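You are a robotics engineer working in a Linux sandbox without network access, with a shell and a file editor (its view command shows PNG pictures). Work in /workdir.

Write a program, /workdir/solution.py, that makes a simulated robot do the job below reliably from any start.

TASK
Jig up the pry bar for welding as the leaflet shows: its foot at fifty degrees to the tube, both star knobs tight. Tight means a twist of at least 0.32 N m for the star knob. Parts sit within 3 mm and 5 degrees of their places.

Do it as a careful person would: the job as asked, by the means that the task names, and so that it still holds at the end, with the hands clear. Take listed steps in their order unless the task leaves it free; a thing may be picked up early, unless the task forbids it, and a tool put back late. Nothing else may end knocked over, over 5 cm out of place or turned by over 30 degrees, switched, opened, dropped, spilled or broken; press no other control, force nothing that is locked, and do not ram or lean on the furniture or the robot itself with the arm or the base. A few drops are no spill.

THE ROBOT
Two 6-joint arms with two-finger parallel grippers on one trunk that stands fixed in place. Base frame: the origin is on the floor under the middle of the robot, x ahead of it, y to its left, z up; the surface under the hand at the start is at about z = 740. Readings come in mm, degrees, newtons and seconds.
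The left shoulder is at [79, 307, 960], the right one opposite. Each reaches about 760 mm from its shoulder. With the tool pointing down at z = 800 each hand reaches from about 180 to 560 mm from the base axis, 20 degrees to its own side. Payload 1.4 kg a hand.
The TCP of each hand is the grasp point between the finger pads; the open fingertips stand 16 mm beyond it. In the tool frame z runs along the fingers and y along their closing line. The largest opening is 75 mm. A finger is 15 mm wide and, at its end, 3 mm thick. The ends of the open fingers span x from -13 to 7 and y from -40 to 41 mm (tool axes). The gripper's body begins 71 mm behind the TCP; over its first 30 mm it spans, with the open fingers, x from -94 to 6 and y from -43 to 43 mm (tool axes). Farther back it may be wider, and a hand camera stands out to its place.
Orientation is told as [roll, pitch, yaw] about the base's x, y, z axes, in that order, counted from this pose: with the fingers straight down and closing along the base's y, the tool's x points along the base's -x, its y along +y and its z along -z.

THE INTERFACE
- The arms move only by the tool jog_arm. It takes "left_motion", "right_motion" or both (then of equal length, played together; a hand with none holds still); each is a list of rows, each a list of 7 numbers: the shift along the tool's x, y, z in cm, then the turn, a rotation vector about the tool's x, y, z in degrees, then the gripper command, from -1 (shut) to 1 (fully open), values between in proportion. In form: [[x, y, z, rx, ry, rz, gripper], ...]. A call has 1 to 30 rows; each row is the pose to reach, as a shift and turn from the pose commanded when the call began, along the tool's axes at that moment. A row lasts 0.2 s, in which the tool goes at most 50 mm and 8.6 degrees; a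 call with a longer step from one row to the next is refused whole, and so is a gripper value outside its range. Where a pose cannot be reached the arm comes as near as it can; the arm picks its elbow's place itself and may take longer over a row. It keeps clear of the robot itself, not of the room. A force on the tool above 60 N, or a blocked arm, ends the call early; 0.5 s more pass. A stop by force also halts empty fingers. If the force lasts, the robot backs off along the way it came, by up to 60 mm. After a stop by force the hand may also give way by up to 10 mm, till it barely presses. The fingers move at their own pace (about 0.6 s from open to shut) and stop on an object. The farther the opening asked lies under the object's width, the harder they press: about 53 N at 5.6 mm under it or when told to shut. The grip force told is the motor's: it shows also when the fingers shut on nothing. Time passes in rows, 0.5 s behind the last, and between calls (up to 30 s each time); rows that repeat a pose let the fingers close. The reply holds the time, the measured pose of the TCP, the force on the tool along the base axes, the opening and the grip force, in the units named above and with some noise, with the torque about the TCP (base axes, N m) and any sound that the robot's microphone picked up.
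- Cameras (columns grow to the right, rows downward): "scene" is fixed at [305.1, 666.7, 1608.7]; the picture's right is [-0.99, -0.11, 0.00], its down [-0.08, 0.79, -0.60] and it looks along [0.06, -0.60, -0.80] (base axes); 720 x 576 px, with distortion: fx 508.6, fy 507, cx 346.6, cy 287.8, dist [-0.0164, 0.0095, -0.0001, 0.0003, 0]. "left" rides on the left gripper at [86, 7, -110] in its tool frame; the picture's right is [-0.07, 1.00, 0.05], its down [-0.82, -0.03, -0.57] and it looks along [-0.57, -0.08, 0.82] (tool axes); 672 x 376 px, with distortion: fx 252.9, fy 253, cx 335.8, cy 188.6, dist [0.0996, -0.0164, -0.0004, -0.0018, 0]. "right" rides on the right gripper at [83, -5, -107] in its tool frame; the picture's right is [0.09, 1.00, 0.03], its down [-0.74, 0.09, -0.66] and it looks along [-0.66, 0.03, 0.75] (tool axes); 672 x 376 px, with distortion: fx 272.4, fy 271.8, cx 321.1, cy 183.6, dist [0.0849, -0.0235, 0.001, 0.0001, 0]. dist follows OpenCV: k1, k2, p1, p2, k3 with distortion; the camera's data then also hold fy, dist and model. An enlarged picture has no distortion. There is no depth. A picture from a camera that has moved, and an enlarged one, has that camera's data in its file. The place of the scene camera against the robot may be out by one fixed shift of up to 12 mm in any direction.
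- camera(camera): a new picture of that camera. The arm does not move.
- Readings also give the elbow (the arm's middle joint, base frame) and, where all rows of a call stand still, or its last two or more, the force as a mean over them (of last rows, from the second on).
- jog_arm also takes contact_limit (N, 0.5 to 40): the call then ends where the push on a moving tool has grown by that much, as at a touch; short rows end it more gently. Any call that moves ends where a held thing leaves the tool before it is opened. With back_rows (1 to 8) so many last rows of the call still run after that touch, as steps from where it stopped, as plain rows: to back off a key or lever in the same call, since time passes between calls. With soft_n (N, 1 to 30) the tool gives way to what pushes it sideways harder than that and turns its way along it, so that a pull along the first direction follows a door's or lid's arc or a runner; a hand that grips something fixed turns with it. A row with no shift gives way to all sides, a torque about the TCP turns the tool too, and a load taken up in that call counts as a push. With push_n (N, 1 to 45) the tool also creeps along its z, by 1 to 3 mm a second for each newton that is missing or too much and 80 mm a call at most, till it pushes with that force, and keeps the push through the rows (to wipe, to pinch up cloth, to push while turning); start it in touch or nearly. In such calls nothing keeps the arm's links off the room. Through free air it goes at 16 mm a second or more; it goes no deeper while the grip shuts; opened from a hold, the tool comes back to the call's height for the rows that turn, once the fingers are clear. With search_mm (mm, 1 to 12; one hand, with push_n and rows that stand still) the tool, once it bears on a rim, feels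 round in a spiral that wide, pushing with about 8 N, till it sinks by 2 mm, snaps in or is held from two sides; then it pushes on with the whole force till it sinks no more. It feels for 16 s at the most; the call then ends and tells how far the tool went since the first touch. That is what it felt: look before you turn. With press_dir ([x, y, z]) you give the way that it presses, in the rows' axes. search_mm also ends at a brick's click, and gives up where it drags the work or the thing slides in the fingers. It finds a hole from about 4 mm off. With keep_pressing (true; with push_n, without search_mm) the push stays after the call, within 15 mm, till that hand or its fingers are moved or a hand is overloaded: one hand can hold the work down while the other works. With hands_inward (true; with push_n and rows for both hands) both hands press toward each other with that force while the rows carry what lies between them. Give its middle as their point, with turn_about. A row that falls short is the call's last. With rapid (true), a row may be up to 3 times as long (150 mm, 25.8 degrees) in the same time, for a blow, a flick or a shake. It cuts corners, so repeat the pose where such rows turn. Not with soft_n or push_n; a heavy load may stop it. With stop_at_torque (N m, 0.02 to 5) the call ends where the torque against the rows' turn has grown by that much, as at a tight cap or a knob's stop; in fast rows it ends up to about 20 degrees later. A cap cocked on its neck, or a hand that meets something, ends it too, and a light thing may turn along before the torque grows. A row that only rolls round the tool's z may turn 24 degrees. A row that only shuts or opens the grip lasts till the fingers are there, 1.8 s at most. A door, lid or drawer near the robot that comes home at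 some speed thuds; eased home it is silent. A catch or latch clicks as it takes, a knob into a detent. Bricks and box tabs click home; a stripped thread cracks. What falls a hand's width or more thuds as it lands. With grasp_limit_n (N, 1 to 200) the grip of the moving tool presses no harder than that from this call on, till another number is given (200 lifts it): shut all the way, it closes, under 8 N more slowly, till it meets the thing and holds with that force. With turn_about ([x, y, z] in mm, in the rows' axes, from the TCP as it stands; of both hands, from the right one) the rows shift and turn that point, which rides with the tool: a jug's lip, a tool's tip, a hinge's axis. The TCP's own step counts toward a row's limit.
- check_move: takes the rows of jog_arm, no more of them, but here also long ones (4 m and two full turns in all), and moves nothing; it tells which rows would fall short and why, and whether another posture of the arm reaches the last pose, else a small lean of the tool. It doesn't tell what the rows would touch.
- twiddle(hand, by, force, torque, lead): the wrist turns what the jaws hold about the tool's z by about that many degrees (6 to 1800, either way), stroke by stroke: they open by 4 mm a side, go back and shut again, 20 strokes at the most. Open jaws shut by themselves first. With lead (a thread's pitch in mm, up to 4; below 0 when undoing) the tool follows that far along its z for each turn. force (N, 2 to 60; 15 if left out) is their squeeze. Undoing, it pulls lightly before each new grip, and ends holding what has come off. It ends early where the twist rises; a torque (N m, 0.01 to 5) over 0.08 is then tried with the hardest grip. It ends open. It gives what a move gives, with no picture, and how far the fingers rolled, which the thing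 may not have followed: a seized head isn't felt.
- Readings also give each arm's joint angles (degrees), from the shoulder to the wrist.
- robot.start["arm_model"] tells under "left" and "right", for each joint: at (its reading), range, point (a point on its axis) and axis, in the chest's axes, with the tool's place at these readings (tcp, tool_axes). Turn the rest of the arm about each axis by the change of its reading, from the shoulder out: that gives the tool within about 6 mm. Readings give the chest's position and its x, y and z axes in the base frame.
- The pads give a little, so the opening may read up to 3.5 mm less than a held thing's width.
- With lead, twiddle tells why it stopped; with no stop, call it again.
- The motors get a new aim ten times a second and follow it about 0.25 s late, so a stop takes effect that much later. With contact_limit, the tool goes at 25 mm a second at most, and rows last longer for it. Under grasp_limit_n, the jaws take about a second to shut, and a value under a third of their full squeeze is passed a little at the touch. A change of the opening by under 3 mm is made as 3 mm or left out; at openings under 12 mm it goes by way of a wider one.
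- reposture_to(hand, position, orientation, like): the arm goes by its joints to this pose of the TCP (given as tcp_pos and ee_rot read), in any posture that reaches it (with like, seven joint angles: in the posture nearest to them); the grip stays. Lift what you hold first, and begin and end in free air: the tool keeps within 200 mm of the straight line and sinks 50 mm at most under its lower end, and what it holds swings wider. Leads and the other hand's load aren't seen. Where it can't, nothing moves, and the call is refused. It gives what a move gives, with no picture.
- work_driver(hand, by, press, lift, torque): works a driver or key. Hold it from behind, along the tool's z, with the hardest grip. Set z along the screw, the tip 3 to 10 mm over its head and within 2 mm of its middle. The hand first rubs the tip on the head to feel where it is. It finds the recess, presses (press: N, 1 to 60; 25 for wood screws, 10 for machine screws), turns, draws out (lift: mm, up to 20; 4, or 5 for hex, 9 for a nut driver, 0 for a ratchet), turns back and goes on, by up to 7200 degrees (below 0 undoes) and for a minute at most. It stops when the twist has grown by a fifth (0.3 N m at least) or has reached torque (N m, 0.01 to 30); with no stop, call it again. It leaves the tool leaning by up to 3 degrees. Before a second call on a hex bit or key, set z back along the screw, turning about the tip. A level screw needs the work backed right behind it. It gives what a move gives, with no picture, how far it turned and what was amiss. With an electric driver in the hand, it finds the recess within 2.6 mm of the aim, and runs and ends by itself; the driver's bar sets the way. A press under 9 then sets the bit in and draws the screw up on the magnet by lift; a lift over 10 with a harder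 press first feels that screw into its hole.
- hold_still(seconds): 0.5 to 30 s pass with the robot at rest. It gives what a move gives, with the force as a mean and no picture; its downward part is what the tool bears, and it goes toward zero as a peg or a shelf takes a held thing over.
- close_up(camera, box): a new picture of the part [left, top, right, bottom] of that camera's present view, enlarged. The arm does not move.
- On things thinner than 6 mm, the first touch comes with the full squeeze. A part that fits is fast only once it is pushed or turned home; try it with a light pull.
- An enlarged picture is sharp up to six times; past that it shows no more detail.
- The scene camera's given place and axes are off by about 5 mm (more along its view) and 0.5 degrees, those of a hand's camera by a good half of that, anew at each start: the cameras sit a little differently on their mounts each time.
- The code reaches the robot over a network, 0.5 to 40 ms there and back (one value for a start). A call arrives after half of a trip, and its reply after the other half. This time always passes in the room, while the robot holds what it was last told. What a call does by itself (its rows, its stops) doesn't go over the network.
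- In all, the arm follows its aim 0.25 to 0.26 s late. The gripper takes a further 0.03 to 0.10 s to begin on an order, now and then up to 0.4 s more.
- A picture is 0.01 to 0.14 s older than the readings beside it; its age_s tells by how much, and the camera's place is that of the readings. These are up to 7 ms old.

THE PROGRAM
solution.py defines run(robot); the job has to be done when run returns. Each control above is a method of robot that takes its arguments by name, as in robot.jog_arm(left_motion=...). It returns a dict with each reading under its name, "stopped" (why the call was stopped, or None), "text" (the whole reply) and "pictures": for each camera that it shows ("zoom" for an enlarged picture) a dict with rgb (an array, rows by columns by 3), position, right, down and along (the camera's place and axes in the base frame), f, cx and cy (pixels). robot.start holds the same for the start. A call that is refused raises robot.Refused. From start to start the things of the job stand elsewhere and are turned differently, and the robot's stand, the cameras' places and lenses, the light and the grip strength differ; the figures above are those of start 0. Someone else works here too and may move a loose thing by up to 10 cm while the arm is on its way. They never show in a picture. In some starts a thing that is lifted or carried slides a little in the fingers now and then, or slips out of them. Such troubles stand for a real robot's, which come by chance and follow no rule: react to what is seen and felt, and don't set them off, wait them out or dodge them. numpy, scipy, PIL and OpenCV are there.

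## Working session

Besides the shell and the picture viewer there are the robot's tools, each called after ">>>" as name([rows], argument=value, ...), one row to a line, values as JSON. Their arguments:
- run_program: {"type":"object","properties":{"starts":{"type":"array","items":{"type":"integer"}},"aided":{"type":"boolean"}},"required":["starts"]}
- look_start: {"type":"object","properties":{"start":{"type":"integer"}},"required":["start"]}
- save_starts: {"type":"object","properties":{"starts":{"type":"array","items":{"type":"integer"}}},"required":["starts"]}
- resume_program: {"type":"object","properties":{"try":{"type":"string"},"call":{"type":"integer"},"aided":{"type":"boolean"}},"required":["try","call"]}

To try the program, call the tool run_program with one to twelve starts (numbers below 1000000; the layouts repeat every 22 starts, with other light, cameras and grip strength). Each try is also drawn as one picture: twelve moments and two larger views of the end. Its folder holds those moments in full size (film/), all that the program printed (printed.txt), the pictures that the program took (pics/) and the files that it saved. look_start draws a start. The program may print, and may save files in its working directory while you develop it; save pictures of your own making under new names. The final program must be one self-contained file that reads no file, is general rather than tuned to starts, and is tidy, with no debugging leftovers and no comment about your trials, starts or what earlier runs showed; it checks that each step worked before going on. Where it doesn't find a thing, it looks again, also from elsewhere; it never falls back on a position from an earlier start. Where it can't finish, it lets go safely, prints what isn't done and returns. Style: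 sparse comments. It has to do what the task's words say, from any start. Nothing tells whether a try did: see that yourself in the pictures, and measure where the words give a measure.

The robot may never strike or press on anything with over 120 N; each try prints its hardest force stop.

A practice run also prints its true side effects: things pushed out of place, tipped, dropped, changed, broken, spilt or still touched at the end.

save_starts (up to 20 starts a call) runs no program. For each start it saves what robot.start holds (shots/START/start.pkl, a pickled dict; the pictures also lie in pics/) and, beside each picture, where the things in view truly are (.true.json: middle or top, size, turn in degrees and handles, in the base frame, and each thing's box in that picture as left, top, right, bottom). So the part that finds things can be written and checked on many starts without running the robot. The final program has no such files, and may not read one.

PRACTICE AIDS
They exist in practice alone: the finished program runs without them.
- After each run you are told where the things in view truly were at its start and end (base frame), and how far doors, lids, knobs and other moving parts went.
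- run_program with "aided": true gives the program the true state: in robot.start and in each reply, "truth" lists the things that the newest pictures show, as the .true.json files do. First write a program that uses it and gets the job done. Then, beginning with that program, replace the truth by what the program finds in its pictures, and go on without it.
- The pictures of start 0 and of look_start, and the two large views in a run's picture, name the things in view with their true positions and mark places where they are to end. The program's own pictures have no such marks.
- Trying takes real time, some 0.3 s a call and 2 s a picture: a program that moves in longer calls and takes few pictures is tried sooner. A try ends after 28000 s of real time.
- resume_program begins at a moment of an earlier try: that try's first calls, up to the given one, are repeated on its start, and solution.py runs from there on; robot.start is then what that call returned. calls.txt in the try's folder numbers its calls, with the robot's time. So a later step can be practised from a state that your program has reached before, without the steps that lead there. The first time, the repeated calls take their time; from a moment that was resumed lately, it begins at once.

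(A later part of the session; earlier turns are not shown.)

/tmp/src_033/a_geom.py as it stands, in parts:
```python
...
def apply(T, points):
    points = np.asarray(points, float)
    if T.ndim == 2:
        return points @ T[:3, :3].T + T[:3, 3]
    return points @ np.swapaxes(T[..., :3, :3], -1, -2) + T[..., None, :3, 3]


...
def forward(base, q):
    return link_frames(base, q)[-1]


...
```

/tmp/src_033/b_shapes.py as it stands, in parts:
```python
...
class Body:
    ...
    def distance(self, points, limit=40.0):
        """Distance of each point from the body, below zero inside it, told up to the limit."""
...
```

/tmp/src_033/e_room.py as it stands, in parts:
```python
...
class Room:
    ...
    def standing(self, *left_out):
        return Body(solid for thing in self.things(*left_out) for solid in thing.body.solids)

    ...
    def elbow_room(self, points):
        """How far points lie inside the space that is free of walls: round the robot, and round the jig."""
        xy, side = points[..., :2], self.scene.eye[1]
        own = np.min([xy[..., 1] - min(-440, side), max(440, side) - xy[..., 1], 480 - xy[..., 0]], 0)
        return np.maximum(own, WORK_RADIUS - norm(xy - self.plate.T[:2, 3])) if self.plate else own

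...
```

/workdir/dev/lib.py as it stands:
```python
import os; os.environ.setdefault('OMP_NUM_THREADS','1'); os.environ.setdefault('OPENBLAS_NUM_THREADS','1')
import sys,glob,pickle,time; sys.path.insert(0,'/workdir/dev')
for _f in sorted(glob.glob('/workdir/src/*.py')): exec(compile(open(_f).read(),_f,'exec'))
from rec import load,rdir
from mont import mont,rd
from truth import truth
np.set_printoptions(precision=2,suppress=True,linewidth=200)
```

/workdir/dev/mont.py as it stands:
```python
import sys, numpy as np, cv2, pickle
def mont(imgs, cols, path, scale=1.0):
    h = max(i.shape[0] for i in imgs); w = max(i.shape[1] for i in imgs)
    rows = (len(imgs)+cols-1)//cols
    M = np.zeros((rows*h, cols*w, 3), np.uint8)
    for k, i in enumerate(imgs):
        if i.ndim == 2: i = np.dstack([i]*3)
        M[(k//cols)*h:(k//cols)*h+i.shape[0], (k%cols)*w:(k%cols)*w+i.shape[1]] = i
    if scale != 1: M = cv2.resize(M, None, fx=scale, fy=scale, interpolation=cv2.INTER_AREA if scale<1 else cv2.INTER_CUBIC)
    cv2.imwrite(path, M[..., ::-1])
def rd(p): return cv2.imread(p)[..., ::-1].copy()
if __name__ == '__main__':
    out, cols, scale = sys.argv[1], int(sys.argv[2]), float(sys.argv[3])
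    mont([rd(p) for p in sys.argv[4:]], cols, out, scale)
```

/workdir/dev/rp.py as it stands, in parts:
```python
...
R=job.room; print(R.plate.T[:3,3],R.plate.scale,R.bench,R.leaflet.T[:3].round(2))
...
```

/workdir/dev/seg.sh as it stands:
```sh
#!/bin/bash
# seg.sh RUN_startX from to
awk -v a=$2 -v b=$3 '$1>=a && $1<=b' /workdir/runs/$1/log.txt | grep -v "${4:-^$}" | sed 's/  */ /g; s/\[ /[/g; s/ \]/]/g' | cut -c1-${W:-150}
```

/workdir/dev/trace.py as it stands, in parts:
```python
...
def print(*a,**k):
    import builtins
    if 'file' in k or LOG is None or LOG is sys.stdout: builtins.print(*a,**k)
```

```bash
cd /workdir && cat src/i_job.py
```

```text
# ----------------------------------------------------------------- the job

Place = collections.namedtuple("Place", "kind spot height yaw", defaults=(0, 0))
KNOB_SEAT, KNOB_START = 45, 52
STEPS = [
    [Place("chill", CHILL_HOLE)] + [Place("saddle", hole) for hole in SADDLE_HOLES],
    [Place("pin", hole) for hole in PIN_HOLES],
    [Place("block", BLOCK_HOLES[0])],
    [Place("tube", CHILL_HOLE, 15)],
    [Place("sleeve", CHILL_HOLE, 15)],
    [Place("foot", (86.6, -74.4), 0, 50)],
    [Place("strap", stud) for stud in STUDS],
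    [Place("knob", stud, KNOB_START) for stud in STUDS],
]
HELD_DOWN_BY = {"chill": "tube", "saddle": "tube", "tube": "strap", "strap": "knob"}


class Job:
    def __init__(self, robot):
        self.room = Room(robot)
        self.filled, self.tight, self.awkward = {}, set(), collections.Counter()
        self.hands, self.planners = None, {}

    def get_ready(self):
        room = self.room
        room.find_plate()
        room.rescale(np.mean(room.learn_arms()))
        self.set_up()
        self.take_stock()

    def set_up(self):
        self.hands = Hands(self.room)
        self.planners = {kind: Planner(self.room, kind) for kind in KIT}

    def holder(self):
        return next((arm for arm in self.room.arms if arm.load), None)

    def loose_parts(self):
        return [part for part in self.room.parts if part not in self.room.seated]

    def recheck(self, parts, views):
        """Keeps those of the parts that the pictures still show."""
        room = self.room
        for part in parts:
            again = match(room, part.kind, part.shape, part.T[None], views, room.standing(part))
            part.T = again.T
            if again.merit < 0.62:
                room.parts.remove(part)

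    def search_bench(self):
        """Looks over the whole bench for the boards and the parts; returns guesses for those still missing."""
        room = self.room
        views = room.survey(AREA, room.likely_spots(300), 8, (220, 340))
        del room.fixtures[2:]
        board = Search(room, views).board([jig_board_shape(room.plate.scale)], 0.45)
        room.recalibrate(views, [room.plate] + [board] * bool(board))
        Search(room, views).board([bar_board_shape(stretch) for stretch in (0.95, 1, 1.06)], 0.34)
        self.recheck(self.loose_parts(), views)
        return Search(room, views).parts(0.7)

    def take_stock(self):
        for guess in sorted(self.search_bench(), key=MERIT, reverse=True):
            if guess.merit > 0.4 and guess.kind in missing_kinds(self.room):
                self.look_round(guess.centre, 30 + guess.shape.radius / 2)

    def look_round(self, centre, radius):
        """Looks closely at a patch of the bench, for the parts that are missing."""
        views, area = self.room.survey_patch(centre, radius, 3 + (radius > 100))
        self.recheck([part for part in self.loose_parts() if norm((part.centre - centre)[:2]) < radius], views)
        Search(self.room, views, area).parts(0.68)

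    def goals(self, place):
        goal = self.room.plate.at(*place[1:])
        if place.kind == "sleeve" and STEPS[3][0] in self.filled:
            goal[:2, 3] = self.filled[STEPS[3][0]].T[:2, 3]
        return goal @ (ROUND if place.kind == "knob" else self.planners[place.kind].symmetry)

    def misfit(self, part, place):
        """How far a part is from its place, in mm and degrees."""
        goals = self.goals(place)
        distance, angle = gap(goals @ pose(part.shape.centre), part.T @ pose(part.shape.centre))
        if len(goals) > 2:
            angle = angle_between(goals[:, :3, 2], part.T[:3, 2])
        return distance.min(), angle.min()

    def sits(self, part, place):
        distance, angle = self.misfit(part, place)
        return distance < 2.2 and angle < 3.8

    def verify(self, part, place, arm=None):
        """Measures whether a part sits in its place: from where the arm is, and in doubt from more sides."""
        room, hands = self.room, self.hands
        with contextlib.suppress(Lost):
            if arm and hands.look_at(part, arm, SET_IN, 0.3 if hands.sight_jig(arm) else 2) and self.sits(part, place):
                return True
        spots = apply(part.T, part.shape.filling[0][:20])
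        room.clear_view(spots)
        hands.follow_jig()
        views, arm = hands.pictures([None], part, 20), room.nearest_arm(part.centre)
        for _ in room.tour(arm, spots, 3, (150, 260), room.bench + 85, np.tile(0.3 * np.eye(3), (len(spots), 1, 1))):
            if hands.sight_jig(arm):
                views += hands.pictures([arm], part, 20)
        hands.locate(part, views, (4, 10), 0.3)
        return self.sits(part, place)

    def accept(self, part, place):
        """Counts a part as seated, and from now on as a landmark of the jig."""
        goals = self.goals(place)
        goal = goals[gap(goals, part.T)[1].argmin()]
        part.T = levelled(part, goal)
        if part.kind in ("chill", "saddle", "pin", "block", "knob"):
            part.T[:3, 3] = goal[:3, 3]
        self.filled[place] = part
        self.room.seated = list(self.filled.values())

    def vacate(self, place):
        self.filled.pop(place)
        self.tight.discard(place)
        self.room.seated = list(self.filled.values())

    def plan(self, part, goals):
        """The best way to bring a part to one of these poses, or None."""
        room, planner, holder = self.room, self.planners[part.kind], self.holder()
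        obstacles = room.standing(part) + TRUNK
        via = TIP_FIRST[::2] if part.kind == "foot" else ()
        ends = {arm: planner.holds(arm, goals, obstacles, True, None, via) for arm in room.arms}
        if holder:
            held = Hold(0.0, inv(holder.grip), holder.width + 1, part.T)
            ends[holder] += planner.holds(holder, goals, obstacles, True, held, via)
            return planner.route({holder: [held]}, ends)
        starts = {arm: planner.holds(arm, part.T @ planner.symmetry, obstacles, False) for arm in room.arms}
        route = planner.route(starts, ends)
        if route and route.legs[0][1].cost < 9:
            return route
        return planner.route({arm: starts[arm] + planner.skew_holds(arm, part, obstacles) for arm in room.arms}, ends)

    def take(self, part, goals, route):
        """Gets the part into a hand that can bring it to one of the goals; returns that hand and that goal."""
        if not self.holder():
            arm, hold = route.legs[0]
            self.planners[part.kind].tire_of(hold.grip)
            self.hands.pick(arm, part, hold, DEPTH[part.kind] + 15)
        for _ in range(6):
            route = self.plan(part, goals)
            if not route:
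                break
            if len(route.legs) == 1:
                return self.holder(), route.pose
            _, hold = route.legs[1]
            self.hands.hand_over(self.holder(), hold.grip, hold.width, route.pose)
        self.put_aside()
        raise Trouble(f"the {part.kind} cannot be brought to its place as it is held")

    def resting_places(self, part, rests):
        """Poses in which the part lies by itself on a board."""
        room, poses = self.room, [np.zeros((0, 4, 4))]
        R = rot(room.rng.uniform(0, 360, (400, 1)) * Z) @ np.array(rests)[room.rng.integers(len(rests), size=400), :3, :3]
        for board in room.fixtures[2:]:
            spots = apply(board.T, at_height(room.rng.uniform((-130, -75), (130, 75), (len(R), 2))))
            tried = pose(spots - R @ part.shape.centre, R)
            tried[:, 2, 3] = board.body.high[0, 2] - (R[:, 2] @ part.shape.corners.T).min(1)
            others = room.standing(part, board) + Body(board.body.solids[1:])
            poses.append(tried[others.distance(apply(tried, part.shape.skin[::3])).min(1) > 15][:60])
        return np.concatenate(poses)

    def put_aside(self):
        """Lays down what a hand holds: on a firm face if the grip allows, else as it is held."""
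        arm = self.holder()
        part, obstacles = arm.load, self.room.standing() + TRUNK
        held = Hold(0.0, inv(arm.grip), arm.width + 1, part.T)
        firm = [T for T, tilt in part.shape.rests if tilt > 12]
        hanging = [pose(R=rot(angle * Y)) @ arm.grip for angle in (180, 160)]
        for rests in (firm, [T for T, _ in part.shape.rests], hanging):
            holds = self.planners[part.kind].holds(arm, self.resting_places(part, rests), obstacles, True, held)
            if holds:
                return self.hands.set_down(arm, holds[0].pose)
        raise Trouble(f"there is no place to lay the {part.kind} down")

    def loosen(self, part):
        """Deals with a part for which no way is found: looks at it more closely, and then draws it nearer."""
        arm = self.room.nearest_arm(part.centre)
        self.awkward[part] += 1
        if self.awkward[part] % 3 == 2 and norm((part.centre - arm.base)[:2]) > 600:
            self.hands.drag(arm, part)
        elif self.awkward[part] % 3 != 1:
            return self.take_stock()
        self.look_round(part.centre, 70 + part.shape.radius / 2)

    def fit_one(self, places):
        """Fills one of these places."""
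        room, hands, holder = self.room, self.hands, self.holder()
        parts = [holder.load] if holder else self.loose_parts()
        pairs = [(part, place) for place in places for part in parts if part.kind == place.kind]
        options = [(route, part, place) for part, place in pairs if (route := self.plan(part, self.goals(place)))]
        if not options:
            self.put_aside() if holder else self.loosen(pairs[0][0]) if pairs else self.take_stock()
            raise Trouble(f"no {places[0].kind} " + ("can be brought to its place" if pairs else "is to be seen"))
        route, part, place = min(options, key=lambda option: option[0].cost)
        sliding = part.kind in ("tube", "foot")
        if sliding and self.misfit(part, place)[0] < 12:
            (arm, hold), goal = route.legs[0], self.goals(place)[0]
            hands.pick(arm, part, hold, 2)
            hands.aim(arm, goal, 0)
            hands.lower(arm, goal, wiggles=2)
        else:
            arm, goal = self.take(part, self.goals(place), route)
            hands.seat(arm, goal @ pose(1.5 * X * (part.kind == "tube")))
        hands.true_up(arm, goal) if sliding else hands.let_go(arm)
        if not self.verify(part, place, arm):
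            raise Trouble("the {} sits {:.1f} mm and {:.1f} degrees off".format(part.kind, *self.misfit(part, place)))
        self.accept(part, place)
        self.planners[part.kind].refresh()

    def tighten(self, place):
        knob, seat = self.filled[place], place._replace(height=KNOB_SEAT)
        self.room.seated.remove(knob)
        try:
            arm = self.hands.screw(knob, self.goals(seat)[0])
            self.hands.look_at(knob, arm, np.diag([1, 1, 0.05, 1, 1, 0.003]))
            if not self.verify(knob, seat, arm):
                raise Trouble("the knob binds before it is down on its strap")
            self.accept(knob, seat)
            self.filled[place] = self.filled.pop(seat)
            self.tight.add(place)
        finally:
            self.room.seated = list(self.filled.values())

    def review(self):
        """Looks whether all that was seated still sits in its place."""
        room, views = self.room, self.hands.follow_jig()
        for place, part in list(self.filled.items()):
            fit = max((Fit([part], views, room.standing(part), FLAT, reaches) for reaches in ((2, 1), (8, 4, 2, 1))),
                      key=SUPPORT)
            shift = norm(apply(fit.motion, part.centre) - part.centre)
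            if part.kind != "knob" and fit.expected.sum() > 0.4 * part.shape.aspects[3].mean():
                if fit.support < 0.35 or shift > 1.8:
                    self.vacate(place)
                    if self.verify(part, place):
                        self.accept(part, place)

    def recover(self, trouble, count):
        lost = isinstance(trouble, Lost) and trouble.part in self.loose_parts()
        if self.holder() and (lost or count % 3 == 0):
            self.put_aside()
        if lost:
            self.room.parts.remove(trouble.part)
            self.look_round(trouble.part.centre, 100 + trouble.part.shape.radius / 2)

    def advance(self):
        """Does the next thing that the leaflet asks for; tells whether there was one."""
        if not self.holder():
            self.review()
        for step in STEPS:
            places = [place for place in step if place not in self.filled]
            if any(HELD_DOWN_BY.get(place.kind) == other.kind for place in places for other in self.filled):
                return False
            if places:
                self.fit_one(places)
                return True
        for place in STEPS[-1]:
            if place not in self.tight:
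                self.tighten(place)
                return True
        return False

    def work(self):
        pending, setbacks = [], collections.Counter()
        while max(setbacks.values(), default=0) < 10:
            try:
                if pending:
                    self.recover(*pending.pop())
                if not self.advance():
                    return
            except Trouble as trouble:
                print(f"Setback: {trouble}.")
                stage = len(self.filled) + len(self.tight)
                setbacks[stage] += 1
                pending = [(trouble.with_traceback(None), setbacks[stage])]

    def leave(self):
        """Empties the hands and takes them clear of the work."""
        for _ in range(3):
            with contextlib.suppress(Trouble):
                if self.holder():
                    self.put_aside()
        for arm in list(self.room.berths) * 2:
            with contextlib.suppress(Trouble):
                self.room.park(arm)

    def undone(self):
        empty = [f"a {place.kind} is not in its place" for step in STEPS for place in step if place not in self.filled]
        return empty + ["a knob is not tight" for place in STEPS[-1] if place not in self.tight]


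def run(robot):
    job = Job(robot)
    try:
        job.get_ready()
        job.work()
    except (Trouble, robot.Refused) as trouble:
        print(f"Giving up: {trouble}.")
    job.leave()
    print("Not done: " + "; ".join(job.undone()) + "." if job.undone() else "The pry bar is jigged up.")
```

```bash
cd /workdir && cat dev/rp.py dev/trace.py dev/ed.py dev/lg.sh
```

```text
exec(open('/workdir/dev/lib.py').read())
from rec import *
r=Replay('/workdir/runs/033_start50'); job=Job(r)
try: job.get_ready()
except ValueError as e: print(e)
R=job.room; print(R.plate.T[:3,3],R.plate.scale,R.bench,R.leaflet.T[:3].round(2))
for a in R.arms: print(a.error.round(1),len(a.sightings))
for a in R.arms:
    q = R.rng.uniform((0, -70, 70, 0, 0, -60), (135, 45, 160, 82, 0, 60), (5000, 6)) * (a.sign, 1, 1, 1, 1, 1)
    hand = apply(a.tool_at(q), a.outline)
    compact = (norm((hand - a.base)[..., :2]).max(1) < 400) & (hand[..., 0].max(1) < 330)
    aside = ((hand[..., 1] * a.sign).min(1) > 400)
    c=R.clearance(a,q,R.standing()+TRUNK,R.bench+130)>35
    print(compact.sum(),aside.sum(),(c&compact).sum(),(c&aside).sum())
"""Dev-only tracing: exec'd after the sources."""
import io
LOG=None; SHOTS=[]; ROBOT=None; JOB=None; LAST={}
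def say(*a): print('%4d %4d'%(ROBOT.n,LAST.get('t',0)),*a,file=LOG)
def wrapm(cls,name,before=None,after=None):
    f=getattr(cls,name)
    @functools.wraps(f)
    def g(*a,**k):
        if before: before(*a,**k)
        r=f(*a,**k)
        if after: after(r,*a,**k)
        return r
    setattr(cls,name,g)
def _draw(im,v,shape,T,col):
    i,_=shape.visible(apply(inv(T),v.eye)); s=shape
    a=v.project(apply(T,s.points[i]-s.tangents[i]*s.lengths[i,None]*.25)); b=v.project(apply(T,s.points[i]+s.tangents[i]*s.lengths[i,None]*.25))
    for p,q in zip(a,b):
        if max(np.abs(p).max(),np.abs(q).max())<3000: cv2.line(im,tuple(int(x*16) for x in p),tuple(int(x*16) for x in q),col,1,cv2.LINE_AA,4)
def shot(tag,fit,things):
    os.makedirs('o',exist_ok=True); ims=[]
    for v,sh in zip(fit.views,fit.shifts):
        im=v.rgb.copy()
        for t,T in things:
            if t.kind=='plate':
                for p in v.project(apply(T,MARK_POINTS*t.scale)):
                    if np.abs(p).max()<3000: cv2.circle(im,tuple(int(x*16) for x in p),10,(0,255,0),-1,cv2.LINE_AA,4)
            else: _draw(im,v,t.shape,shifted(T,sh),(255,0,255))
        im=cv2.resize(im,(672 if v.arm else 470,376),interpolation=cv2.INTER_AREA)
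        ims.append(im)
    if ims:
        im=np.hstack(ims); cv2.putText(im,'%d %s %.2f'%(ROBOT.n,tag,fit.support),(4,22),0,.8,(255,255,0),2); cv2.imwrite('o/%04d_%s.jpg'%(ROBOT.n,tag),im[...,::-1])
NAMES={'stop pin':'pin','tube saddle':'saddle','clamp strap':'strap','copper chill block':'chill','angle block':'block','handle tube':'tube','steel sleeve':'sleeve','forged bar foot':'foot','star knob':'knob','jig plate':'plate'}
def mid(p,T=None): return apply(p.T if T is None else T,(p.shape.corners.min(0)+p.shape.corners.max(0))/2)
def start_truth(): return [dict(t,kind=NAMES.get(t['name'])) for t in ROBOT.start.get('truth',[])]
def tie_truth(job):
    """the similarity that takes true places into the program's frame"""
    R=job.room; T=start_truth(); pl=[t for t in T if t['kind']=='plate']
    if not pl or hasattr(job,'tie'): return
    s=pl[0]['size'][0]/400; o=np.r_[pl[0]['centre'][:2],pl[0]['foot_top_z'][0]+PLATE_TOP*s]; O=R.plate.T[:3,3].copy(); k=R.plate.scale/s; d=[]
    for p in R.parts:
        c=[np.array(t['centre'])-o for t in T if t['kind']==p.kind]
        if c: c=min(c,key=lambda c:norm(c-mid(p)+O)); d.append(wrap(heading(mid(p)-O)-heading(c)))
    job.tie=(o,O,k*rot(np.median(d)*Z)); say('tie scale %.3f yaw %.1f'%(k,np.median(d)),(O-o).round())
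def true_of(part):
    if not hasattr(JOB,'tie') or not hasattr(ROBOT,'start') or not isinstance(vars(ROBOT).get('last'),dict): return None
    o,O,M=JOB.tie; c=[dict(t,c=O+M@(t['centre']-o)) for t in ROBOT.last.get('truth',[]) if NAMES.get(t['name'])==part.kind]
    return min(c,key=lambda t:norm(t['c']-mid(part))) if c else None
def err(part,T=None):
    t=true_of(part); T=part.T if T is None else T
    return '' if t is None else 'E%s t%d/%d'%(((mid(part,T)-t['c'])@(JOB.room.plate.T[:3,:3] if part.kind!='foot' else T[:3,:3])).round(1),round(angle_between(T[:3,2],Z)),t['tilt'])
def extra(r): return [l[:110] for l in r['text'].split('\n') if not l.startswith(('left_','right_','chest','time','left joints','right joints'))]
class _P(pickle.Pickler):
    def persistent_id(s,o):
        if o is ROBOT: return 'robot'
        if isinstance(o,type) and globals().get(o.__name__) is o and o.__module__==Job.__module__: return o.__name__
class _U(pickle.Unpickler):
    def persistent_load(s,p): return ROBOT if p=='robot' else globals()[p]
def checkpoint(*a,**k):
    if JOB is None: return
    os.makedirs('cp',exist_ok=True); _P(open('cp/%04d.pkl'%ROBOT.n,'wb')).dump({k:v for k,v in vars(JOB).items() if k!='planners'})
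def restore(path):
    global JOB
    ROBOT.n=int(path[-8:-4]); JOB=Job.__new__(Job); vars(JOB).update(_U(open(path,'rb')).load()); R=JOB.room; R.shapes=part_shapes(R.plate.scale)
    for p in R.parts: p.shape=R.shapes[p.kind]
    JOB.set_up(); return JOB
def trace(robot):
    global LOG,ROBOT
    from rec import Rec
    ROBOT=robot if type(robot).__name__=='Replay' else Rec(robot); LOG=open('log.txt','w',buffering=1); cv2.setNumThreads(1)
    def fit_after(r,s,things,views,*a,**k): s.views=views; s.things=[(t,s.motion@t.T) for t in things]; LAST['fit']=s
    wrapm(Fit,'__init__',after=fit_after)
    def job_init(r,s,*a):
        global JOB
        JOB=s
    wrapm(Job,'__init__',after=job_init)
    def rd(r,s,reply):
        LAST['t']=reply['time']; e=extra(reply)
        if e and ROBOT.n and LAST.get('said')!=ROBOT.n: LAST['said']=ROBOT.n; say('   >',s.side[0],' | '.join(e))
    wrapm(Arm,'read',after=rd)
    Trouble.__init__=lambda s,*a:(Exception.__init__(s,*a),say('TROUBLE',a[0]),isinstance(s,Lost) and 'fit' in LAST and shot('lost',LAST['fit'],LAST['fit'].things))[0]
    def loc_b(s,part,*a,**k): LAST['T']=part.T
    def loc_a(fit,s,part,views,spread,sl):
        arm=next((v.arm for v in views if v.arm),None)
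        R=arm.tool[:3,:3] if arm else np.eye(3); say('    see',part.kind,arm.side[0] if arm else '-','%.2f'%fit.support,(fit.found/(fit.expected+1)).round(1),'d',((part.centre-apply(LAST['T'],part.shape.centre))@R).round(1),(rotvec(part.T@inv(LAST['T']))@R).round(1),'sc %.1f'%norm(fit.shifts[-1]),'L' if sl>1 else 'S',err(part)); shot(part.kind,fit,[(part,part.T)])
        if 1:
            pickle.dump(dict(n=ROBOT.n,prior=LAST['T'],spread=spread,true=true_of(part),found=fit.found,held=bool(arm and arm.load is part),kind=part.kind,T=part.T,scale=s.room.plate.scale,slack=sl,views=[dict(jpg=cv2.imencode('.jpg',v.rgb,[1,96])[1],f=v.f,cx=v.middle[0]+.5,cy=v.middle[1]+.5,T=v.T,arm=bool(v.arm),cover=(s.room.standing(part)+v.robot_body).between(part.centre,v.eye,part.shape.radius+15).solids) for v in views]),open('looks.pkl','ab'))
    wrapm(Hands,'locate',loc_b,loc_a)
    def sj(fit,s,arm,*a,**k):
        f=fit or LAST['fit']; p=arm.tool[:3,3]; say('    jig' if fit else '    NOJIG',arm.side[0],'%.2f %d'%(f.support,f.found.sum()),(apply(f.motion,p)-p).round(1),rotvec(f.motion).round(1)); shot('jig',f,f.things)
    wrapm(Hands,'sight_jig',after=sj)
    wrapm(Hands,'follow_jig',lambda s:LAST.update(P=s.room.plate.T),lambda r,s:LAST['P'] is s.room.plate.T or say('PLATE MOVED %.1f mm %.2f deg'%gap(LAST['P'],s.room.plate.T)))
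    wrapm(Hands,'pick',lambda s,arm,part,h,l:say(' pick',part.kind,arm.side,'cost %.1f lean %d'%(h.cost,angle_between((h.pose@h.grip)[:3,2],-Z)),part.centre.round(),h.grip[:3,3].round(),h.grip[:3,2].round(1)))
    wrapm(Hands,'grasp',after=lambda r,s,arm,part,grip,width,*a:say('  grasped %.1f of %.1f'%(arm.width,width),(inv(arm.tool)@part.T@grip)[:3,3].round(1)))
    wrapm(Hands,'hand_over',lambda s,g,*a:(checkpoint(),say(' hand over from',g.side)))
    wrapm(Hands,'seat',lambda s,arm,goal,*a:(checkpoint(),say(' seat',arm.load.kind,arm.side,'lean %d'%angle_between((goal@inv(arm.grip))[:3,2],-Z))))
    wrapm(Hands,'aim',after=lambda r,s,arm,goal,h,*a:setattr(arm.load,'T',arm.tool@arm.grip) or say('  aimed',(inv(goal)@arm.load.T)[:3,3].round(1),rotvec(inv(goal)@arm.load.T).round(1),err(arm.load)))
    def sh(r,arm,*a,**k):
        if 'goal' in LAST and arm.load: LAST['trail'].append('%.1f/%.1f'%(apply(arm.tool@arm.grip-LAST['goal'],arm.load.shape.centre)[2],(arm.tool-arm.tool_at(arm.aim))[2,3]))
    wrapm(Arm,'send',after=sh)
    wrapm(Hands,'lower',lambda s,arm,goal,*a,**k:LAST.update(goal=goal,trail=[]),lambda r,s,arm,goal,*a,**k:(LAST.pop('goal'),say('  lowered' if r<3 else '  BLOCKED',' '.join(LAST['trail']),(inv(goal)@arm.tool@arm.grip)[:3,3].round(1),arm.reply[arm.side+'_force'])))
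    wrapm(Hands,'turning_arc',after=lambda r,s,*a:say(' arc',r[0].side,len(r[1]),len(r[1]) and round(angle_between(r[1][0,:3,2],-Z))))
    wrapm(Hands,'stroke',after=lambda r,s,arm,*a:say('  TIGHT' if r else '    stroke',arm.reply[arm.side+'_force'],arm.reply[arm.side+'_ft_torque']))
    wrapm(Hands,'drag',lambda s,arm,p:say('DRAG',arm.side,p.kind,p.centre.round()))
    wrapm(Hands,'true_up',lambda *a:say(' true up'))
    def limit(s):
        st=len(s.filled)+len(s.tight); LAST.setdefault('seen',collections.Counter())[st]+=1; LAST.setdefault('t0',ROBOT.start['time'])
        if LAST['seen'][st]>3 or LAST.get('t',0)-LAST['t0']>1650: raise RuntimeError('DEV LIMIT')
    wrapm(Job,'advance',limit); wrapm(Job,'advance',checkpoint)
    wrapm(Job,'put_aside',lambda s:say('PUT ASIDE'))
    wrapm(Job,'take_stock',after=lambda r,s:(say('STOCK boards',len(s.room.fixtures)-2,'missing',missing_kinds(s.room)),tie_truth(s)))
    wrapm(Job,'look_round',after=lambda r,s,c,rad:say('LOOKED',c.round(),round(rad),'missing',missing_kinds(s.room)))
    wrapm(Job,'sits',after=lambda r,s,part,place:say('misfit' if r else 'MISFIT',part.kind,'%.1f mm %.1f deg'%s.misfit(part,place),(apply(inv(s.goals(place)[0]),part.centre)-part.shape.centre).round(1),err(part)))
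    return ROBOT
def dev_run(robot,body):
    """Starts afresh, or from the checkpoint named in /workdir/resume.txt when the robot's clock is past zero."""
    import traceback,resource
    r=trace(robot)
    try:
        if robot.start['time']>1: job=restore('/workdir/runs/'+open('/workdir/resume.txt').read().strip())
        else: job=Job(r); job.get_ready()
        body(job)
    except Exception: say('CRASH',traceback.format_exc(-3) if 'DEV LIMIT' not in traceback.format_exc() else 'DEV LIMIT')
    say('END cpu %d mem %d'%(time.process_time(),resource.getrusage(0).ru_maxrss//1000),len(JOB.filled),len(JOB.tight))
def print(*a,**k):
    import builtins
    if 'file' in k or LOG is None or LOG is sys.stdout: builtins.print(*a,**k)
import os; os.chdir('/workdir')
import glob as _g
def _p(p): return p if '/' in p or '.' in p else _g.glob('src/%s_*.py'%p)[0]
def sub(p,a,b):
    p=_p(p); s=open(p).read(); assert s.count(a)==1,(p,a,s.count(a)); open(p,'w').write(s.replace(a,b))
def span(p,a,b,new):
    """replace from a up to (not including) b; b None = end of file"""
    p=_p(p); s=open(p).read(); assert s.count(a)==1,(p,a,s.count(a)); i=s.index(a); j=s.index(b,i+1) if b else len(s); open(p,'w').write(s[:i]+new+s[j:])
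#!/bin/bash
# brief log: hides good looks
for f in /workdir/runs/$1*/log.txt; do echo "== $f"; awk '!(($3=="see" && $6>0.58) || ($3=="jig" && $5>0.65))' $f | cut -c1-${W:-170} | sed 's/  */ /g' | grep -E "${2:-.}"; done
```

```bash
cd /workdir/dev && cat >> rp.py <<'E'
a=R.arms[1]
q=q[compact|aside]
frames=a.frames(q); outer=apply(frames[-1],a.outline)
points=np.concatenate([outer]+[apply(frames[i],LINK_SKINS[i]) for i in (2,3)],1)
ob=R.standing()+TRUNK
g=dict(ob=ob.distance(points).min(1),el=R.elbow_room(points).min(1)+25,fl=points[...,2].min(1)-R.bench-130,tr=2*TRUNK.distance(apply(forward(a.base,q),a.outline)).min(1)-8,wr=(inv(frames[0])@frames[4])[:,0,3]-50)
print(len(q),{k:(v>35).sum() for k,v in g.items()},R.scene.eye,a.base,a.q,R.berths[a])
E
time python3 rp.py
```

```text
attempt to get argmin of an empty sequence
[508.69 220.32 766.5 ] 0.9644277107184448 740.9426656659612 [[  0.95  -0.31   0.   704.91]
 [  0.31   0.95   0.   391.75]
 [  0.     0.     1.   740.  ]]
[  0.   -0.5   0.4   1.1  -1.3  -2.8  17.4 -10.8   8.8  -0.3   0.8   0.   -1.2  -2.5  -0.3  -0.1  -0.   -0.    0.1  -0.    0.4   0.   -0.1   0.4   0.4   0. ] 8
[ 0.   0.4  0.7 -0.1 -0.5 -2.  20.  -7.  10.8 -0.3 -0.1  0.   1.8 -0.   4.4  0.1 -0.2  0.  -0.  -0.  -0.3 -0.  -0.  -0.5  0.3 -0. ] 8
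3206 1424 906 870
3210 1679 10 0
4240 {'ob': np.int64(3092), 'el': np.int64(488), 'fl': np.int64(2655), 'tr': np.int64(3334), 'wr': np.int64(3239)} [-468.67 1422.26 1861.9 ] [  60. -300.  960.] [-16.4  -33.19  98.96  81.25   0.44  29.15] [-16.63 -33.01  98.69  81.81   0.    29.27]
real	0m12.227s
user	0m11.318s
sys	0m0.894s
```

```bash
cd /workdir && cat src/g_plan.py
```

```text
# ---------------------------------------------------------------- planning

ROUND = spin(np.arange(0, 360, 15.0))
# The poses of a part that cannot be told from the plain one.
SYMMETRY = {"pin": ROUND, "chill": ROUND, "saddle": ROUND[::12], "knob": ROUND[::4],
            "sleeve": np.vstack([ROUND, turned(ROUND, 180 * X, 17 * Z)])}
# How far each part goes down between first meeting the jig and sitting in its place.
DEPTH = {"chill": 12, "saddle": 12, "pin": 13, "block": 12, "tube": 17, "sleeve": 20, "foot": 35, "strap": 23, "knob": 6}
WEIGHT = {"tube": 4.0, "foot": 6.5, "block": 4.0, "strap": 2.0, "saddle": 1.5}
# The ways in which the jaws can close on a part, each with the spots to close on.
PINCHES = {
    "pin": [(Y, box([0], [0], (-7, 6, 16, 26))), (Z, [(0, 0, 9)])],
    "chill": [(Y, box([0], [0], (-6.5, 7.5, 11))), (Z, [(11, 0, 7)])],
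    "saddle": [(X, [(0, 0, 8), (0, 19, 8), (0, 24, 20), (0, 0, -6.5)]), (Y, box((0, 7), [0], (7, 14, 21))),
               (Y, box((-6, 0, 6), [24], [21]))],
    "block": [(rot(-3 * Z) @ Y, box((0, 13, 26, 40), [0], (7, 19))), (Z, box((0, 17, 34, 52), (-10, 10), [13]))],
    "tube": [(Y, box((-125, -94, -62, -36, -12), [0], [10])), (Z, box((-94, -62, -30), (-12, 12), [10]))],
    "sleeve": [(Y, box([0], [0], (17, 28))), (Z, [(0, 0, 17)])],
    "foot": [(Y, box((16, 31), [-12], (5, 22, 39))), (rot(6.75 * Z) @ Y, box((52, 69), [-10], (5, 22, 39))),
             (Z, box((36, 52, 68), [-10], [22]))],
    "strap": [(X, box([0], (-30, -10, 10, 34), [40])), (X, box([0], [36], (8, 24))), (Y, [(0, 36, 14)]),
              (Z, box([0], (-35, -14, 14), [40])), *[(rot(a * Y) @ X, box([0], (-8, 8), [40])) for a in (-24, 24)]],
    "knob": [(Y, [(0, 0, 15)]), (X, [(0, 0, 15)]), (Z, [(13, 0, 15)])],
}
PAD = np.array([(x, 0, TIP - z) for z in np.r_[1:27:2, 29:66:4] for x in np.arange(5, -6.5 - 0.9 * z, -2 - 3 * (z > 27))])
PLAY, EDGE_GRIP_COST = 8.0, 7.0
# Where no grip can be reached, the jaws may close askew by these turns.
SKEWS = np.vstack([at_height(circle(angle, 8))[:, [0, 2, 1]] for angle in (12, 22, 32)])
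# The foot goes in tip first and drawn back, where its taper leaves room; it then pushes the tube home and slides on.
TIP_FIRST = pose([(-18, -2.5, 36), (-8, 0.2, 36), (2.5, -0.8, 36)], rot(8 * Y))

Hold = collections.namedtuple("Hold", "cost grip width pose")
Route = collections.namedtuple("Route", "cost legs pose", defaults=[None])


def symmetry(kind, scale):
    poses = SYMMETRY.get(kind, ROUND[:1])
    return pose(poses[:, :3, 3] * scale, poses[:, :3, :3])


def pinches(kind, shape, scale, hand_points):
    """The sound grips on a part: what speaks against each, the tool's pose in the part's frame, and the width."""
    rows, weight = [], shape.filling[0].mean(0)
    turns = (rot(np.outer(np.arange(0, 360, 15), Y))[:, None] @ rot([0 * Z, 180 * Z])).reshape(-1, 3, 3)
    depths = pose(np.outer(np.array([2.5, 6, 11]) - TIP, Z))
    for way, spots in PINCHES[kind]:
        for spot in np.multiply(spots, scale):
            on_axis = len(SYMMETRY.get(kind, ())) > 1 and norm(spot[:2]) == 0
            R = rot(align(Y, way) * (way[1] < 1)) @ turns[::1 + on_axis]
            grips = (pose(spot, R)[:, None] @ depths).reshape(-1, 4, 4)
            solids = shape.body.solids[:2] if kind == "saddle" and spot @ way > 20 else shape.body.solids
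            first, last = Body(solids).span(apply(grips, PAD), way)
            low, high = first.min(1, keepdims=True), last.max(1, keepdims=True)
            touch = (first < low + 1.2) & (last > high - 1.2) & (PAD[:, 2] > -12)
            if kind in ("pin", "chill", "sleeve") and way[2] == 0:
                touch &= np.abs(apply(grips, PAD)[..., 0]) < 1.5
            count = touch.sum(1, keepdims=True) + 1e-6
            middle = touch @ PAD / count
            spread = (norm(PAD - middle[:, None]) * touch).sum(1) / count[:, 0] + 1e-6
            lever = norm(np.cross(apply(grips, middle[:, None])[:, 0] - weight, way))
            grips = shifted(grips, (low + high) / 2 * way)
            cost = (5 + WEIGHT.get(kind, 0.8) * lever / 12) / spread + {0: 0, 1: 1.5}.get(way[2], EDGE_GRIP_COST)
            sound = (spread > 1.5) & (high - low < OPEN - PLAY)[:, 0]
            sound &= (shape.body.distance(apply(grips, hand_points)) > 0.07 * norm(hand_points)).all(1)
            rows += zip(cost[sound], grips[sound], (high - low)[sound, 0])
    return [np.array(column) for column in zip(*rows)]


def jaw_span(shape, grips):
    """How far a part reaches to either side between the fingers."""
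    x, y, z = np.moveaxis(apply(np.float32(inv(grips)), shape.skin), -1, 0)
    between = (z < TIP + 1.5) & (x < 7.5) & (x > -8.5 - 0.9 * (TIP - z))
    return np.where(between, y, 99).min(-1), np.where(between, y, -99).max(-1)


def slack(arm, tools, widths, obstacles, floor=-np.inf):
    """How much more room than it wants the hand has at each of these poses."""
    shut, wider = (np.float32(np.vstack([finger_points(width), PALM_SKIN, arm.fitting_points])) for width in (0, 1))
    widths, wanted = np.float32(np.broadcast_to(widths, len(tools))), 0.035 * norm(shut - TIP * Z)
    spare = np.full(len(tools), 8.0)
    for step in (9, 1):
        hopeful = np.flatnonzero(spare > -3)
        for i in np.array_split(hopeful, len(hopeful) // (300 * step) + 1):
            points = apply(np.float32(tools[i]), shut[::step] + np.multiply.outer(widths[i], (wider - shut)[::step]))
            spare[i] = (np.minimum(obstacles.distance(points, 14), points[..., 2] - floor) - wanted[::step]).min(1)
    return spare


def shortfall(value, enough, unit_size, least):
    return np.where(value < least, np.inf, (np.maximum(enough - value, 0) / unit_size) ** 2)


def backed(tool, distance):
    return tool @ pose(-distance * Z)


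def cheapest(costs, groups):
    """The index of the lowest finite cost of each group, in the order of their costs."""
    order = np.argsort(costs)[:np.isfinite(costs).sum()]
    return order[np.sort(np.unique(groups[order], return_index=True)[1])]


def varied(holds, count):
    """The best holds that differ from each other."""
    holds = sorted((hold for hold in holds if hold.cost < np.inf), key=COST)
    grips = np.reshape([hold.grip for hold in holds], (-1, 4, 4))
    return [holds[i] for i in distinct((grips[:, :3] * (25, 0, 30, 1)).reshape(-1, 12), count, 9.5)]


COST = operator.attrgetter("cost")


class Planner:
    """Chooses the grips by which a part gets from where it is to its place, from hand to hand if need be."""

    def __init__(self, room, kind):
        self.room, self.kind, self.shape = room, kind, room.shapes[kind]
        hand_points = np.vstack([PALM_SKIN] + [arm.housing for arm in room.arms])
        self.costs, self.grips, self.widths = pinches(kind, self.shape, room.plate.scale, hand_points)
        self.symmetry, self.plain_costs = symmetry(kind, room.plate.scale), self.costs

    def refresh(self):
        self.costs = self.plain_costs

    def tire_of(self, grip):
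        """Makes a grip and its like dearer, so that a repeated attempt comes to use another."""
        distance, angle = gap(self.grips, grip)
        self.costs = self.costs + 1.0 * (distance + angle < 20)

    def rate(self, arm, tools, widths, obstacles, placing, leeway=0.0, via=()):
        """What speaks against each of these tool poses."""
        costs = np.full(len(tools), np.inf)
        i = np.flatnonzero((tools[:, 2, 2] < 0.1) & (inverse(arm.base, tools)[1] > -15))
        if not len(i):
            return costs
        tools, openings = tools[i], widths[i] + PLAY
        passed = [shifted(tools, (DEPTH[self.kind] + 12) * Z), backed(tools, 35)] + [each[i] for each in via]
        q, margin = arm.joints(np.array([tools] + passed), 3)
        q, margin = q[:3], np.minimum(margin[0], margin.min(0) + 2)
        elevation = unit((tools @ arm.given_mount - tools)[:, :3, 3])[:, 2]
        cost = (angle_between(tools[:, :3, 2], -Z) / 50) ** 2 + shortfall(margin, 7, 5, 0.5 - leeway)
        cost += shortfall(elevation, 0.55, 0.3 if placing else 0.5, -0.2)
        k = np.flatnonzero(cost < np.inf)
        cost[k] += shortfall(slack(arm, tools[k], openings[k], obstacles, self.room.bench), 3.5, 2.5, -0.5 - leeway / 2)
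        k = np.flatnonzero(cost < np.inf)
        for k in np.array_split(k, len(k) // 300 + 1)[:len(k)]:
            gaps = self.room.clearance(arm, q[:, k], obstacles + self.room.parked(arm.partner), hand=False)
            cost[k] += shortfall(gaps.reshape(3, -1).min(0), 30, 14, 3 - leeway)
            cost[k] += shortfall(slack(arm, backed(tools[k], 20), openings[k], obstacles), 2, 2.5, -1 - leeway / 2)
        costs[i] = cost
        return costs

    def holds(self, arm, poses, obstacles, placing, held=None, via=()):
        """The holds that an arm can have on the part at any of these poses: with any grip, or with the one it has."""
        costs, grips, widths = (np.array([value]) for value in held[:3]) if held else (self.costs, self.grips, self.widths)
        s, g = np.indices((len(poses), len(grips))).reshape(2, -1)
        leeway = 3.0 * bool(held)
        cost = costs[g] + self.rate(arm, shifted(poses, leeway * Z)[s] @ grips[g], widths[g], obstacles, placing, leeway,
                                    [poses[s] @ T @ grips[g] for T in via])
        return [Hold(cost[k], grips[g[k]], widths[g[k]], poses[s[k]]) for k in cheapest(cost, g * 4 + s % 4)]

    def skew_holds(self, arm, part, obstacles):
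        """Holds in which the jaws close askew on a lying part, with the poses into which they may turn it."""
        poses = (part.T @ self.symmetry)[::1 + (len(self.symmetry) > 6)]
        s, g, k = np.indices((len(poses), len(self.grips), len(SKEWS))).reshape(3, -1)
        tools = poses[s] @ self.grips[g] @ turned(np.eye(4), SKEWS, (TIP - 6) * Z)[k]
        i = np.flatnonzero((tools[:, 2, 2] < -0.3) & (inverse(arm.base, tools)[1] > -15) & (self.costs[g] < 5))
        i = i[arm.joints(tools[i], 2)[1] > 0] if len(i) else i
        i = self.room.rng.permutation(i)[:4000]
        low, high = jaw_span(part.shape, inv(part.T) @ tools[i])
        tools, widths, g = tools[i] @ pose(np.outer(low + high, Y / 2)), high - low, g[i]
        cost = self.costs[g] + 2 + norm(SKEWS[k[i]]) / 6
        cost[(widths > OPEN - PLAY) | (widths < self.widths[g] - 1)] = np.inf
        i = np.flatnonzero(cost < np.inf)
        cost[i] += self.rate(arm, tools[i], widths[i], obstacles + part.body, False)
        return [Hold(cost[k], self.grips[g[k]], widths[k], tools[k] @ inv(self.grips[g[k]])) for k in cheapest(cost, g)]

    def partners(self, arm, hold, others):
        """What it costs to join a hold with each of the other hand's, and that hand's grip in doing so."""
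        taker = arm.partner
        grips = self.symmetry[:, None] @ np.array([other.grip for other in others])
        widths = np.array([other.width for other in others]) + PLAY
        local = inv(hold.grip) @ grips
        s, g = np.nonzero(local[..., 2, 2] < 0.6)
        cost = np.full(grips.shape[:2], np.inf)
        cost[s, g] = 4 + shortfall(slack(taker, local[s, g], widths[g], jaws(hold.width + 3) + arm.fittings), 6, 2.5, 0.5)
        return cost.min(0), grips[cost.argmin(0), np.arange(len(others))]

    def meeting(self, arm, grip, other_grip):
        """A pose in the air, low over the work, at which both hands can have these grips on the part."""
        room, hands = self.room, ((arm, grip), (arm.partner, other_grip))
        spots = room.rng.uniform((300, -150, room.bench + 90), (540, 200, room.bench + 280), (12000, 3))
        R = Rotation.from_quat(room.rng.normal(size=(len(spots), 4))).as_matrix()
        poses = pose(spots - R @ self.shape.centre, R)
        for hand, held in hands:
            poses = poses[inverse(hand.base, poses @ held)[1] > 4]
        if not len(poses):
            return None
        q, margin = zip(*[hand.joints(np.array([poses @ held, backed(poses @ held, 60)]), 2) for hand, held in hands])
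        centres = apply(poses, [self.shape.centre])[:, 0]
        cost = shortfall(np.min(margin, (0, 1)), 18, 8, 3) + centres[:, 2] / 60 + norm(centres - room.plate.centre) / 100
        cost += sum(np.maximum((poses @ held)[:, 2, 2], 0) for _, held in hands)
        cost += shortfall(90 - np.abs(q)[..., 4].max((0, 1)), 40, 12, 8)
        obstacles = room.standing() + TRUNK
        for i in np.argsort(cost)[:min(80, np.isfinite(cost).sum())]:
            if obstacles.distance(apply(poses[i], self.shape.skin)).min() > 30 and all(
                    room.clearance(hand, q[k][:, i], obstacles).min() > 25
                    and room.clearance(hand, q[k][:, i], hand.partner.body(q[1 - k][0, i]), hand=False).min() > 20
                    for k, (hand, _) in enumerate(hands)):
                return poses[i]
        return None

    def extended(self, route, others):
        """The routes that go on from this one by handing the part over."""
        arm, hold = route.legs[-1]
        costs, grips = self.partners(arm, hold, others) if others else ((), ())
        return [Route(route.cost + cost + other.cost, route.legs + [(arm.partner, other._replace(grip=grip))])
                for cost, grip, other in zip(costs, grips, others) if cost < np.inf]

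    def routes(self, starts, ends):
        """Chains of holds that lead from a starting hold to a final one, the cheapest first."""
        found, chains = [], []
        for arm, holds in starts.items():
            final = {hold.grip.tobytes(): hold for hold in ends[arm][::-1]}
            found += [Route(hold.cost + end.cost, [(arm, hold)], end.pose)
                      for hold in holds if (end := final.get(hold.grip.tobytes()))]
            chains += [Route(hold.cost, [(arm, hold)]) for hold in varied(holds, 14)]
        finals = {arm: varied(holds, 40) for arm, holds in ends.items()}
        free = varied(map(Hold, self.costs, self.grips, self.widths, self.grips), 120)
        for _ in range(3):
            bound = min([chain.cost for chain in chains], default=np.inf) + 5
            yield from sorted((route for route in found if route.cost < bound), key=COST)[:6]
            found = [route for route in found if route.cost >= bound]
            found += [route for chain in chains for route in self.extended(chain, finals[chain.legs[-1][0].partner])]
            yield from sorted((route for route in found if route.cost < bound + 6), key=COST)[:6]
            found = [route for route in found if route.cost >= bound + 6]
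            longer = {id(route.legs[-1][1].pose): route for route in sorted(
                (route for chain in chains for route in self.extended(chain, free)), key=COST, reverse=True)}
            chains = sorted(longer.values(), key=COST)[:30]
        yield from sorted((route for route in found if route.cost < np.inf), key=COST)[:20]

    def route(self, starts, ends):
        """The cheapest route whose handovers can be reached, with the pose to which the part goes first."""
        for route in self.routes(starts, ends):
            meetings = [self.meeting(arm, a.grip, b.grip) for (arm, a), (_, b) in zip(route.legs, route.legs[1:])]
            if all(meeting is not None for meeting in meetings):
                return route._replace(pose=meetings[0]) if meetings else route
        return None
```

```bash
cd /workdir && diff -rq src /tmp/src_033; dev/seg.sh 033_start67 395 480 | cut -c1-200; ls runs/033_start67/o | awk -F_ '$1>=420 && $1<=475' | tr '\n' ' '; python3 dev/mont.py /tmp/m.jpg 1 1 runs/033_start67/o/0427_tube.jpg runs/033_start67/o/0449_tube.jpg runs/033_start67/o/0458_tube.jpg
```

```text
 396 482 jig l 0.72 208 [0.2 -0.6 1.4] [-0.1 0.1 -0.2]
 398 482 see tube l 0.87 [0.8 0.9] d [-0.3 0. -0.5] [-0.4 0.2 -0.] sc 7.9 S E[2. -0.4 1.5] t1/1
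 400 483 jig l 0.78 222 [0. 0.7 -1.8] [0.2 -0.3 -0.]
 402 485 jig l 0.77 218 [-0.2 -0.5 0.1] [-0. 0. -0.1]
 404 486 jig l 0.77 220 [-0.1 0.1 -0.3] [-0. 0. 0.]
 406 487 jig l 0.78 225 [0.2 0.1 0.1] [-0. 0. 0.]
 406 487 aimed [0.1 0.8 21.9] [0.3 0.1 -0.] E[2.2 -0.9 2.2] t0/3
 413 494 lowered 18.2/-1.1 14.9/-0.8 10.9/-1.3 7.2/-1.5 3.3/-1.8 2.6/0.6 1.8/3.0 [1.3 -0.9 2.] [-1.6, 0.5, 15.9]
 413 494 true up
 415 494 jig l 0.79 396 [-0.2 0.1 0.7] [0. 0.5 0.1]
 417 494 see tube l 0.85 [0.9 0.9] d [-0.6 -0.5 0.] [-0.9 0.3 0.1] sc 6.1 S E[1.1 -0.5 0.2] t1/0
 425 502 jig l 0.79 405 [0.8 1.4 0.4] [0.1 0.1 0.2]
 427 502 see tube l 0.79 [0.8 0.8] d [5.9 -0. 0.] [-1.2 0. -0.2] sc 38.7 S E[9. -1. 0.2] t1/0
 447 521 jig l 0.76 353 [-0.3 -0.1 -0.3] [0.1 -0.1 -0.1]
 449 521 see tube l 0.87 [0.9 0.9] d [-10. -0.2 -0.2] [-0.8 0.7 0.] sc 5.9 S E[1.1 -0. 0.3] t1/0
 456 527 jig l 0.76 411 [-0. -1.2 0.2] [-0. 0. -0.2]
 458 527 see tube l 0.85 [0.8 0.9] d [3.8 -0.3 0.] [-1.2 0.2 -0.1] sc 37.8 S E[4.7 -0.8 0.2] t1/0
 466 535 jig l 0.68 485 [0.1 1. 0.3] [-0. 0.1 0.2]
 468 535 see tube l 0.75 [0.8 0.7] d [0.6 -0.1 -0.4] [-0.2 -0.2 -0.1] sc 4.1 S E[5.3 -0.8 0.6] t1/0
 468 535 MISFIT tube 2.5 mm 1.4 deg [2.5 0.2 0.4] E[5.3 -0.8 0.6] t1/0
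 473 545 jig l 0.72 925 [0.6 0.1 -1.5] [-0.2 0.3 0.]
 476 547 jig l 0.72 1093 [0.5 0.5 0.1] [-0. 0.2 0.]
 479 549 jig l 0.79 1123 [0.3 -1.2 -0.1] [-0. 0.1 -0.2]
 480 549 see tube l 0.80 [0.8 0.9 0.8 0.8] d [-1.1 3. -1.3] [-0.2 -0. 0.1] sc 2.5 S E[1.8 -0.7 0.4] t1/0
 480 549 misfit tube 1.1 mm 1.4 deg [-1. 0.3 0.2] E[1.8 -0.7 0.4] t1/0
0425_jig.jpg 0427_tube.jpg 0447_jig.jpg 0449_tube.jpg 0456_jig.jpg 0458_tube.jpg 0466_jig.jpg 0468_tube.jpg 0473_jig.jpg 
```

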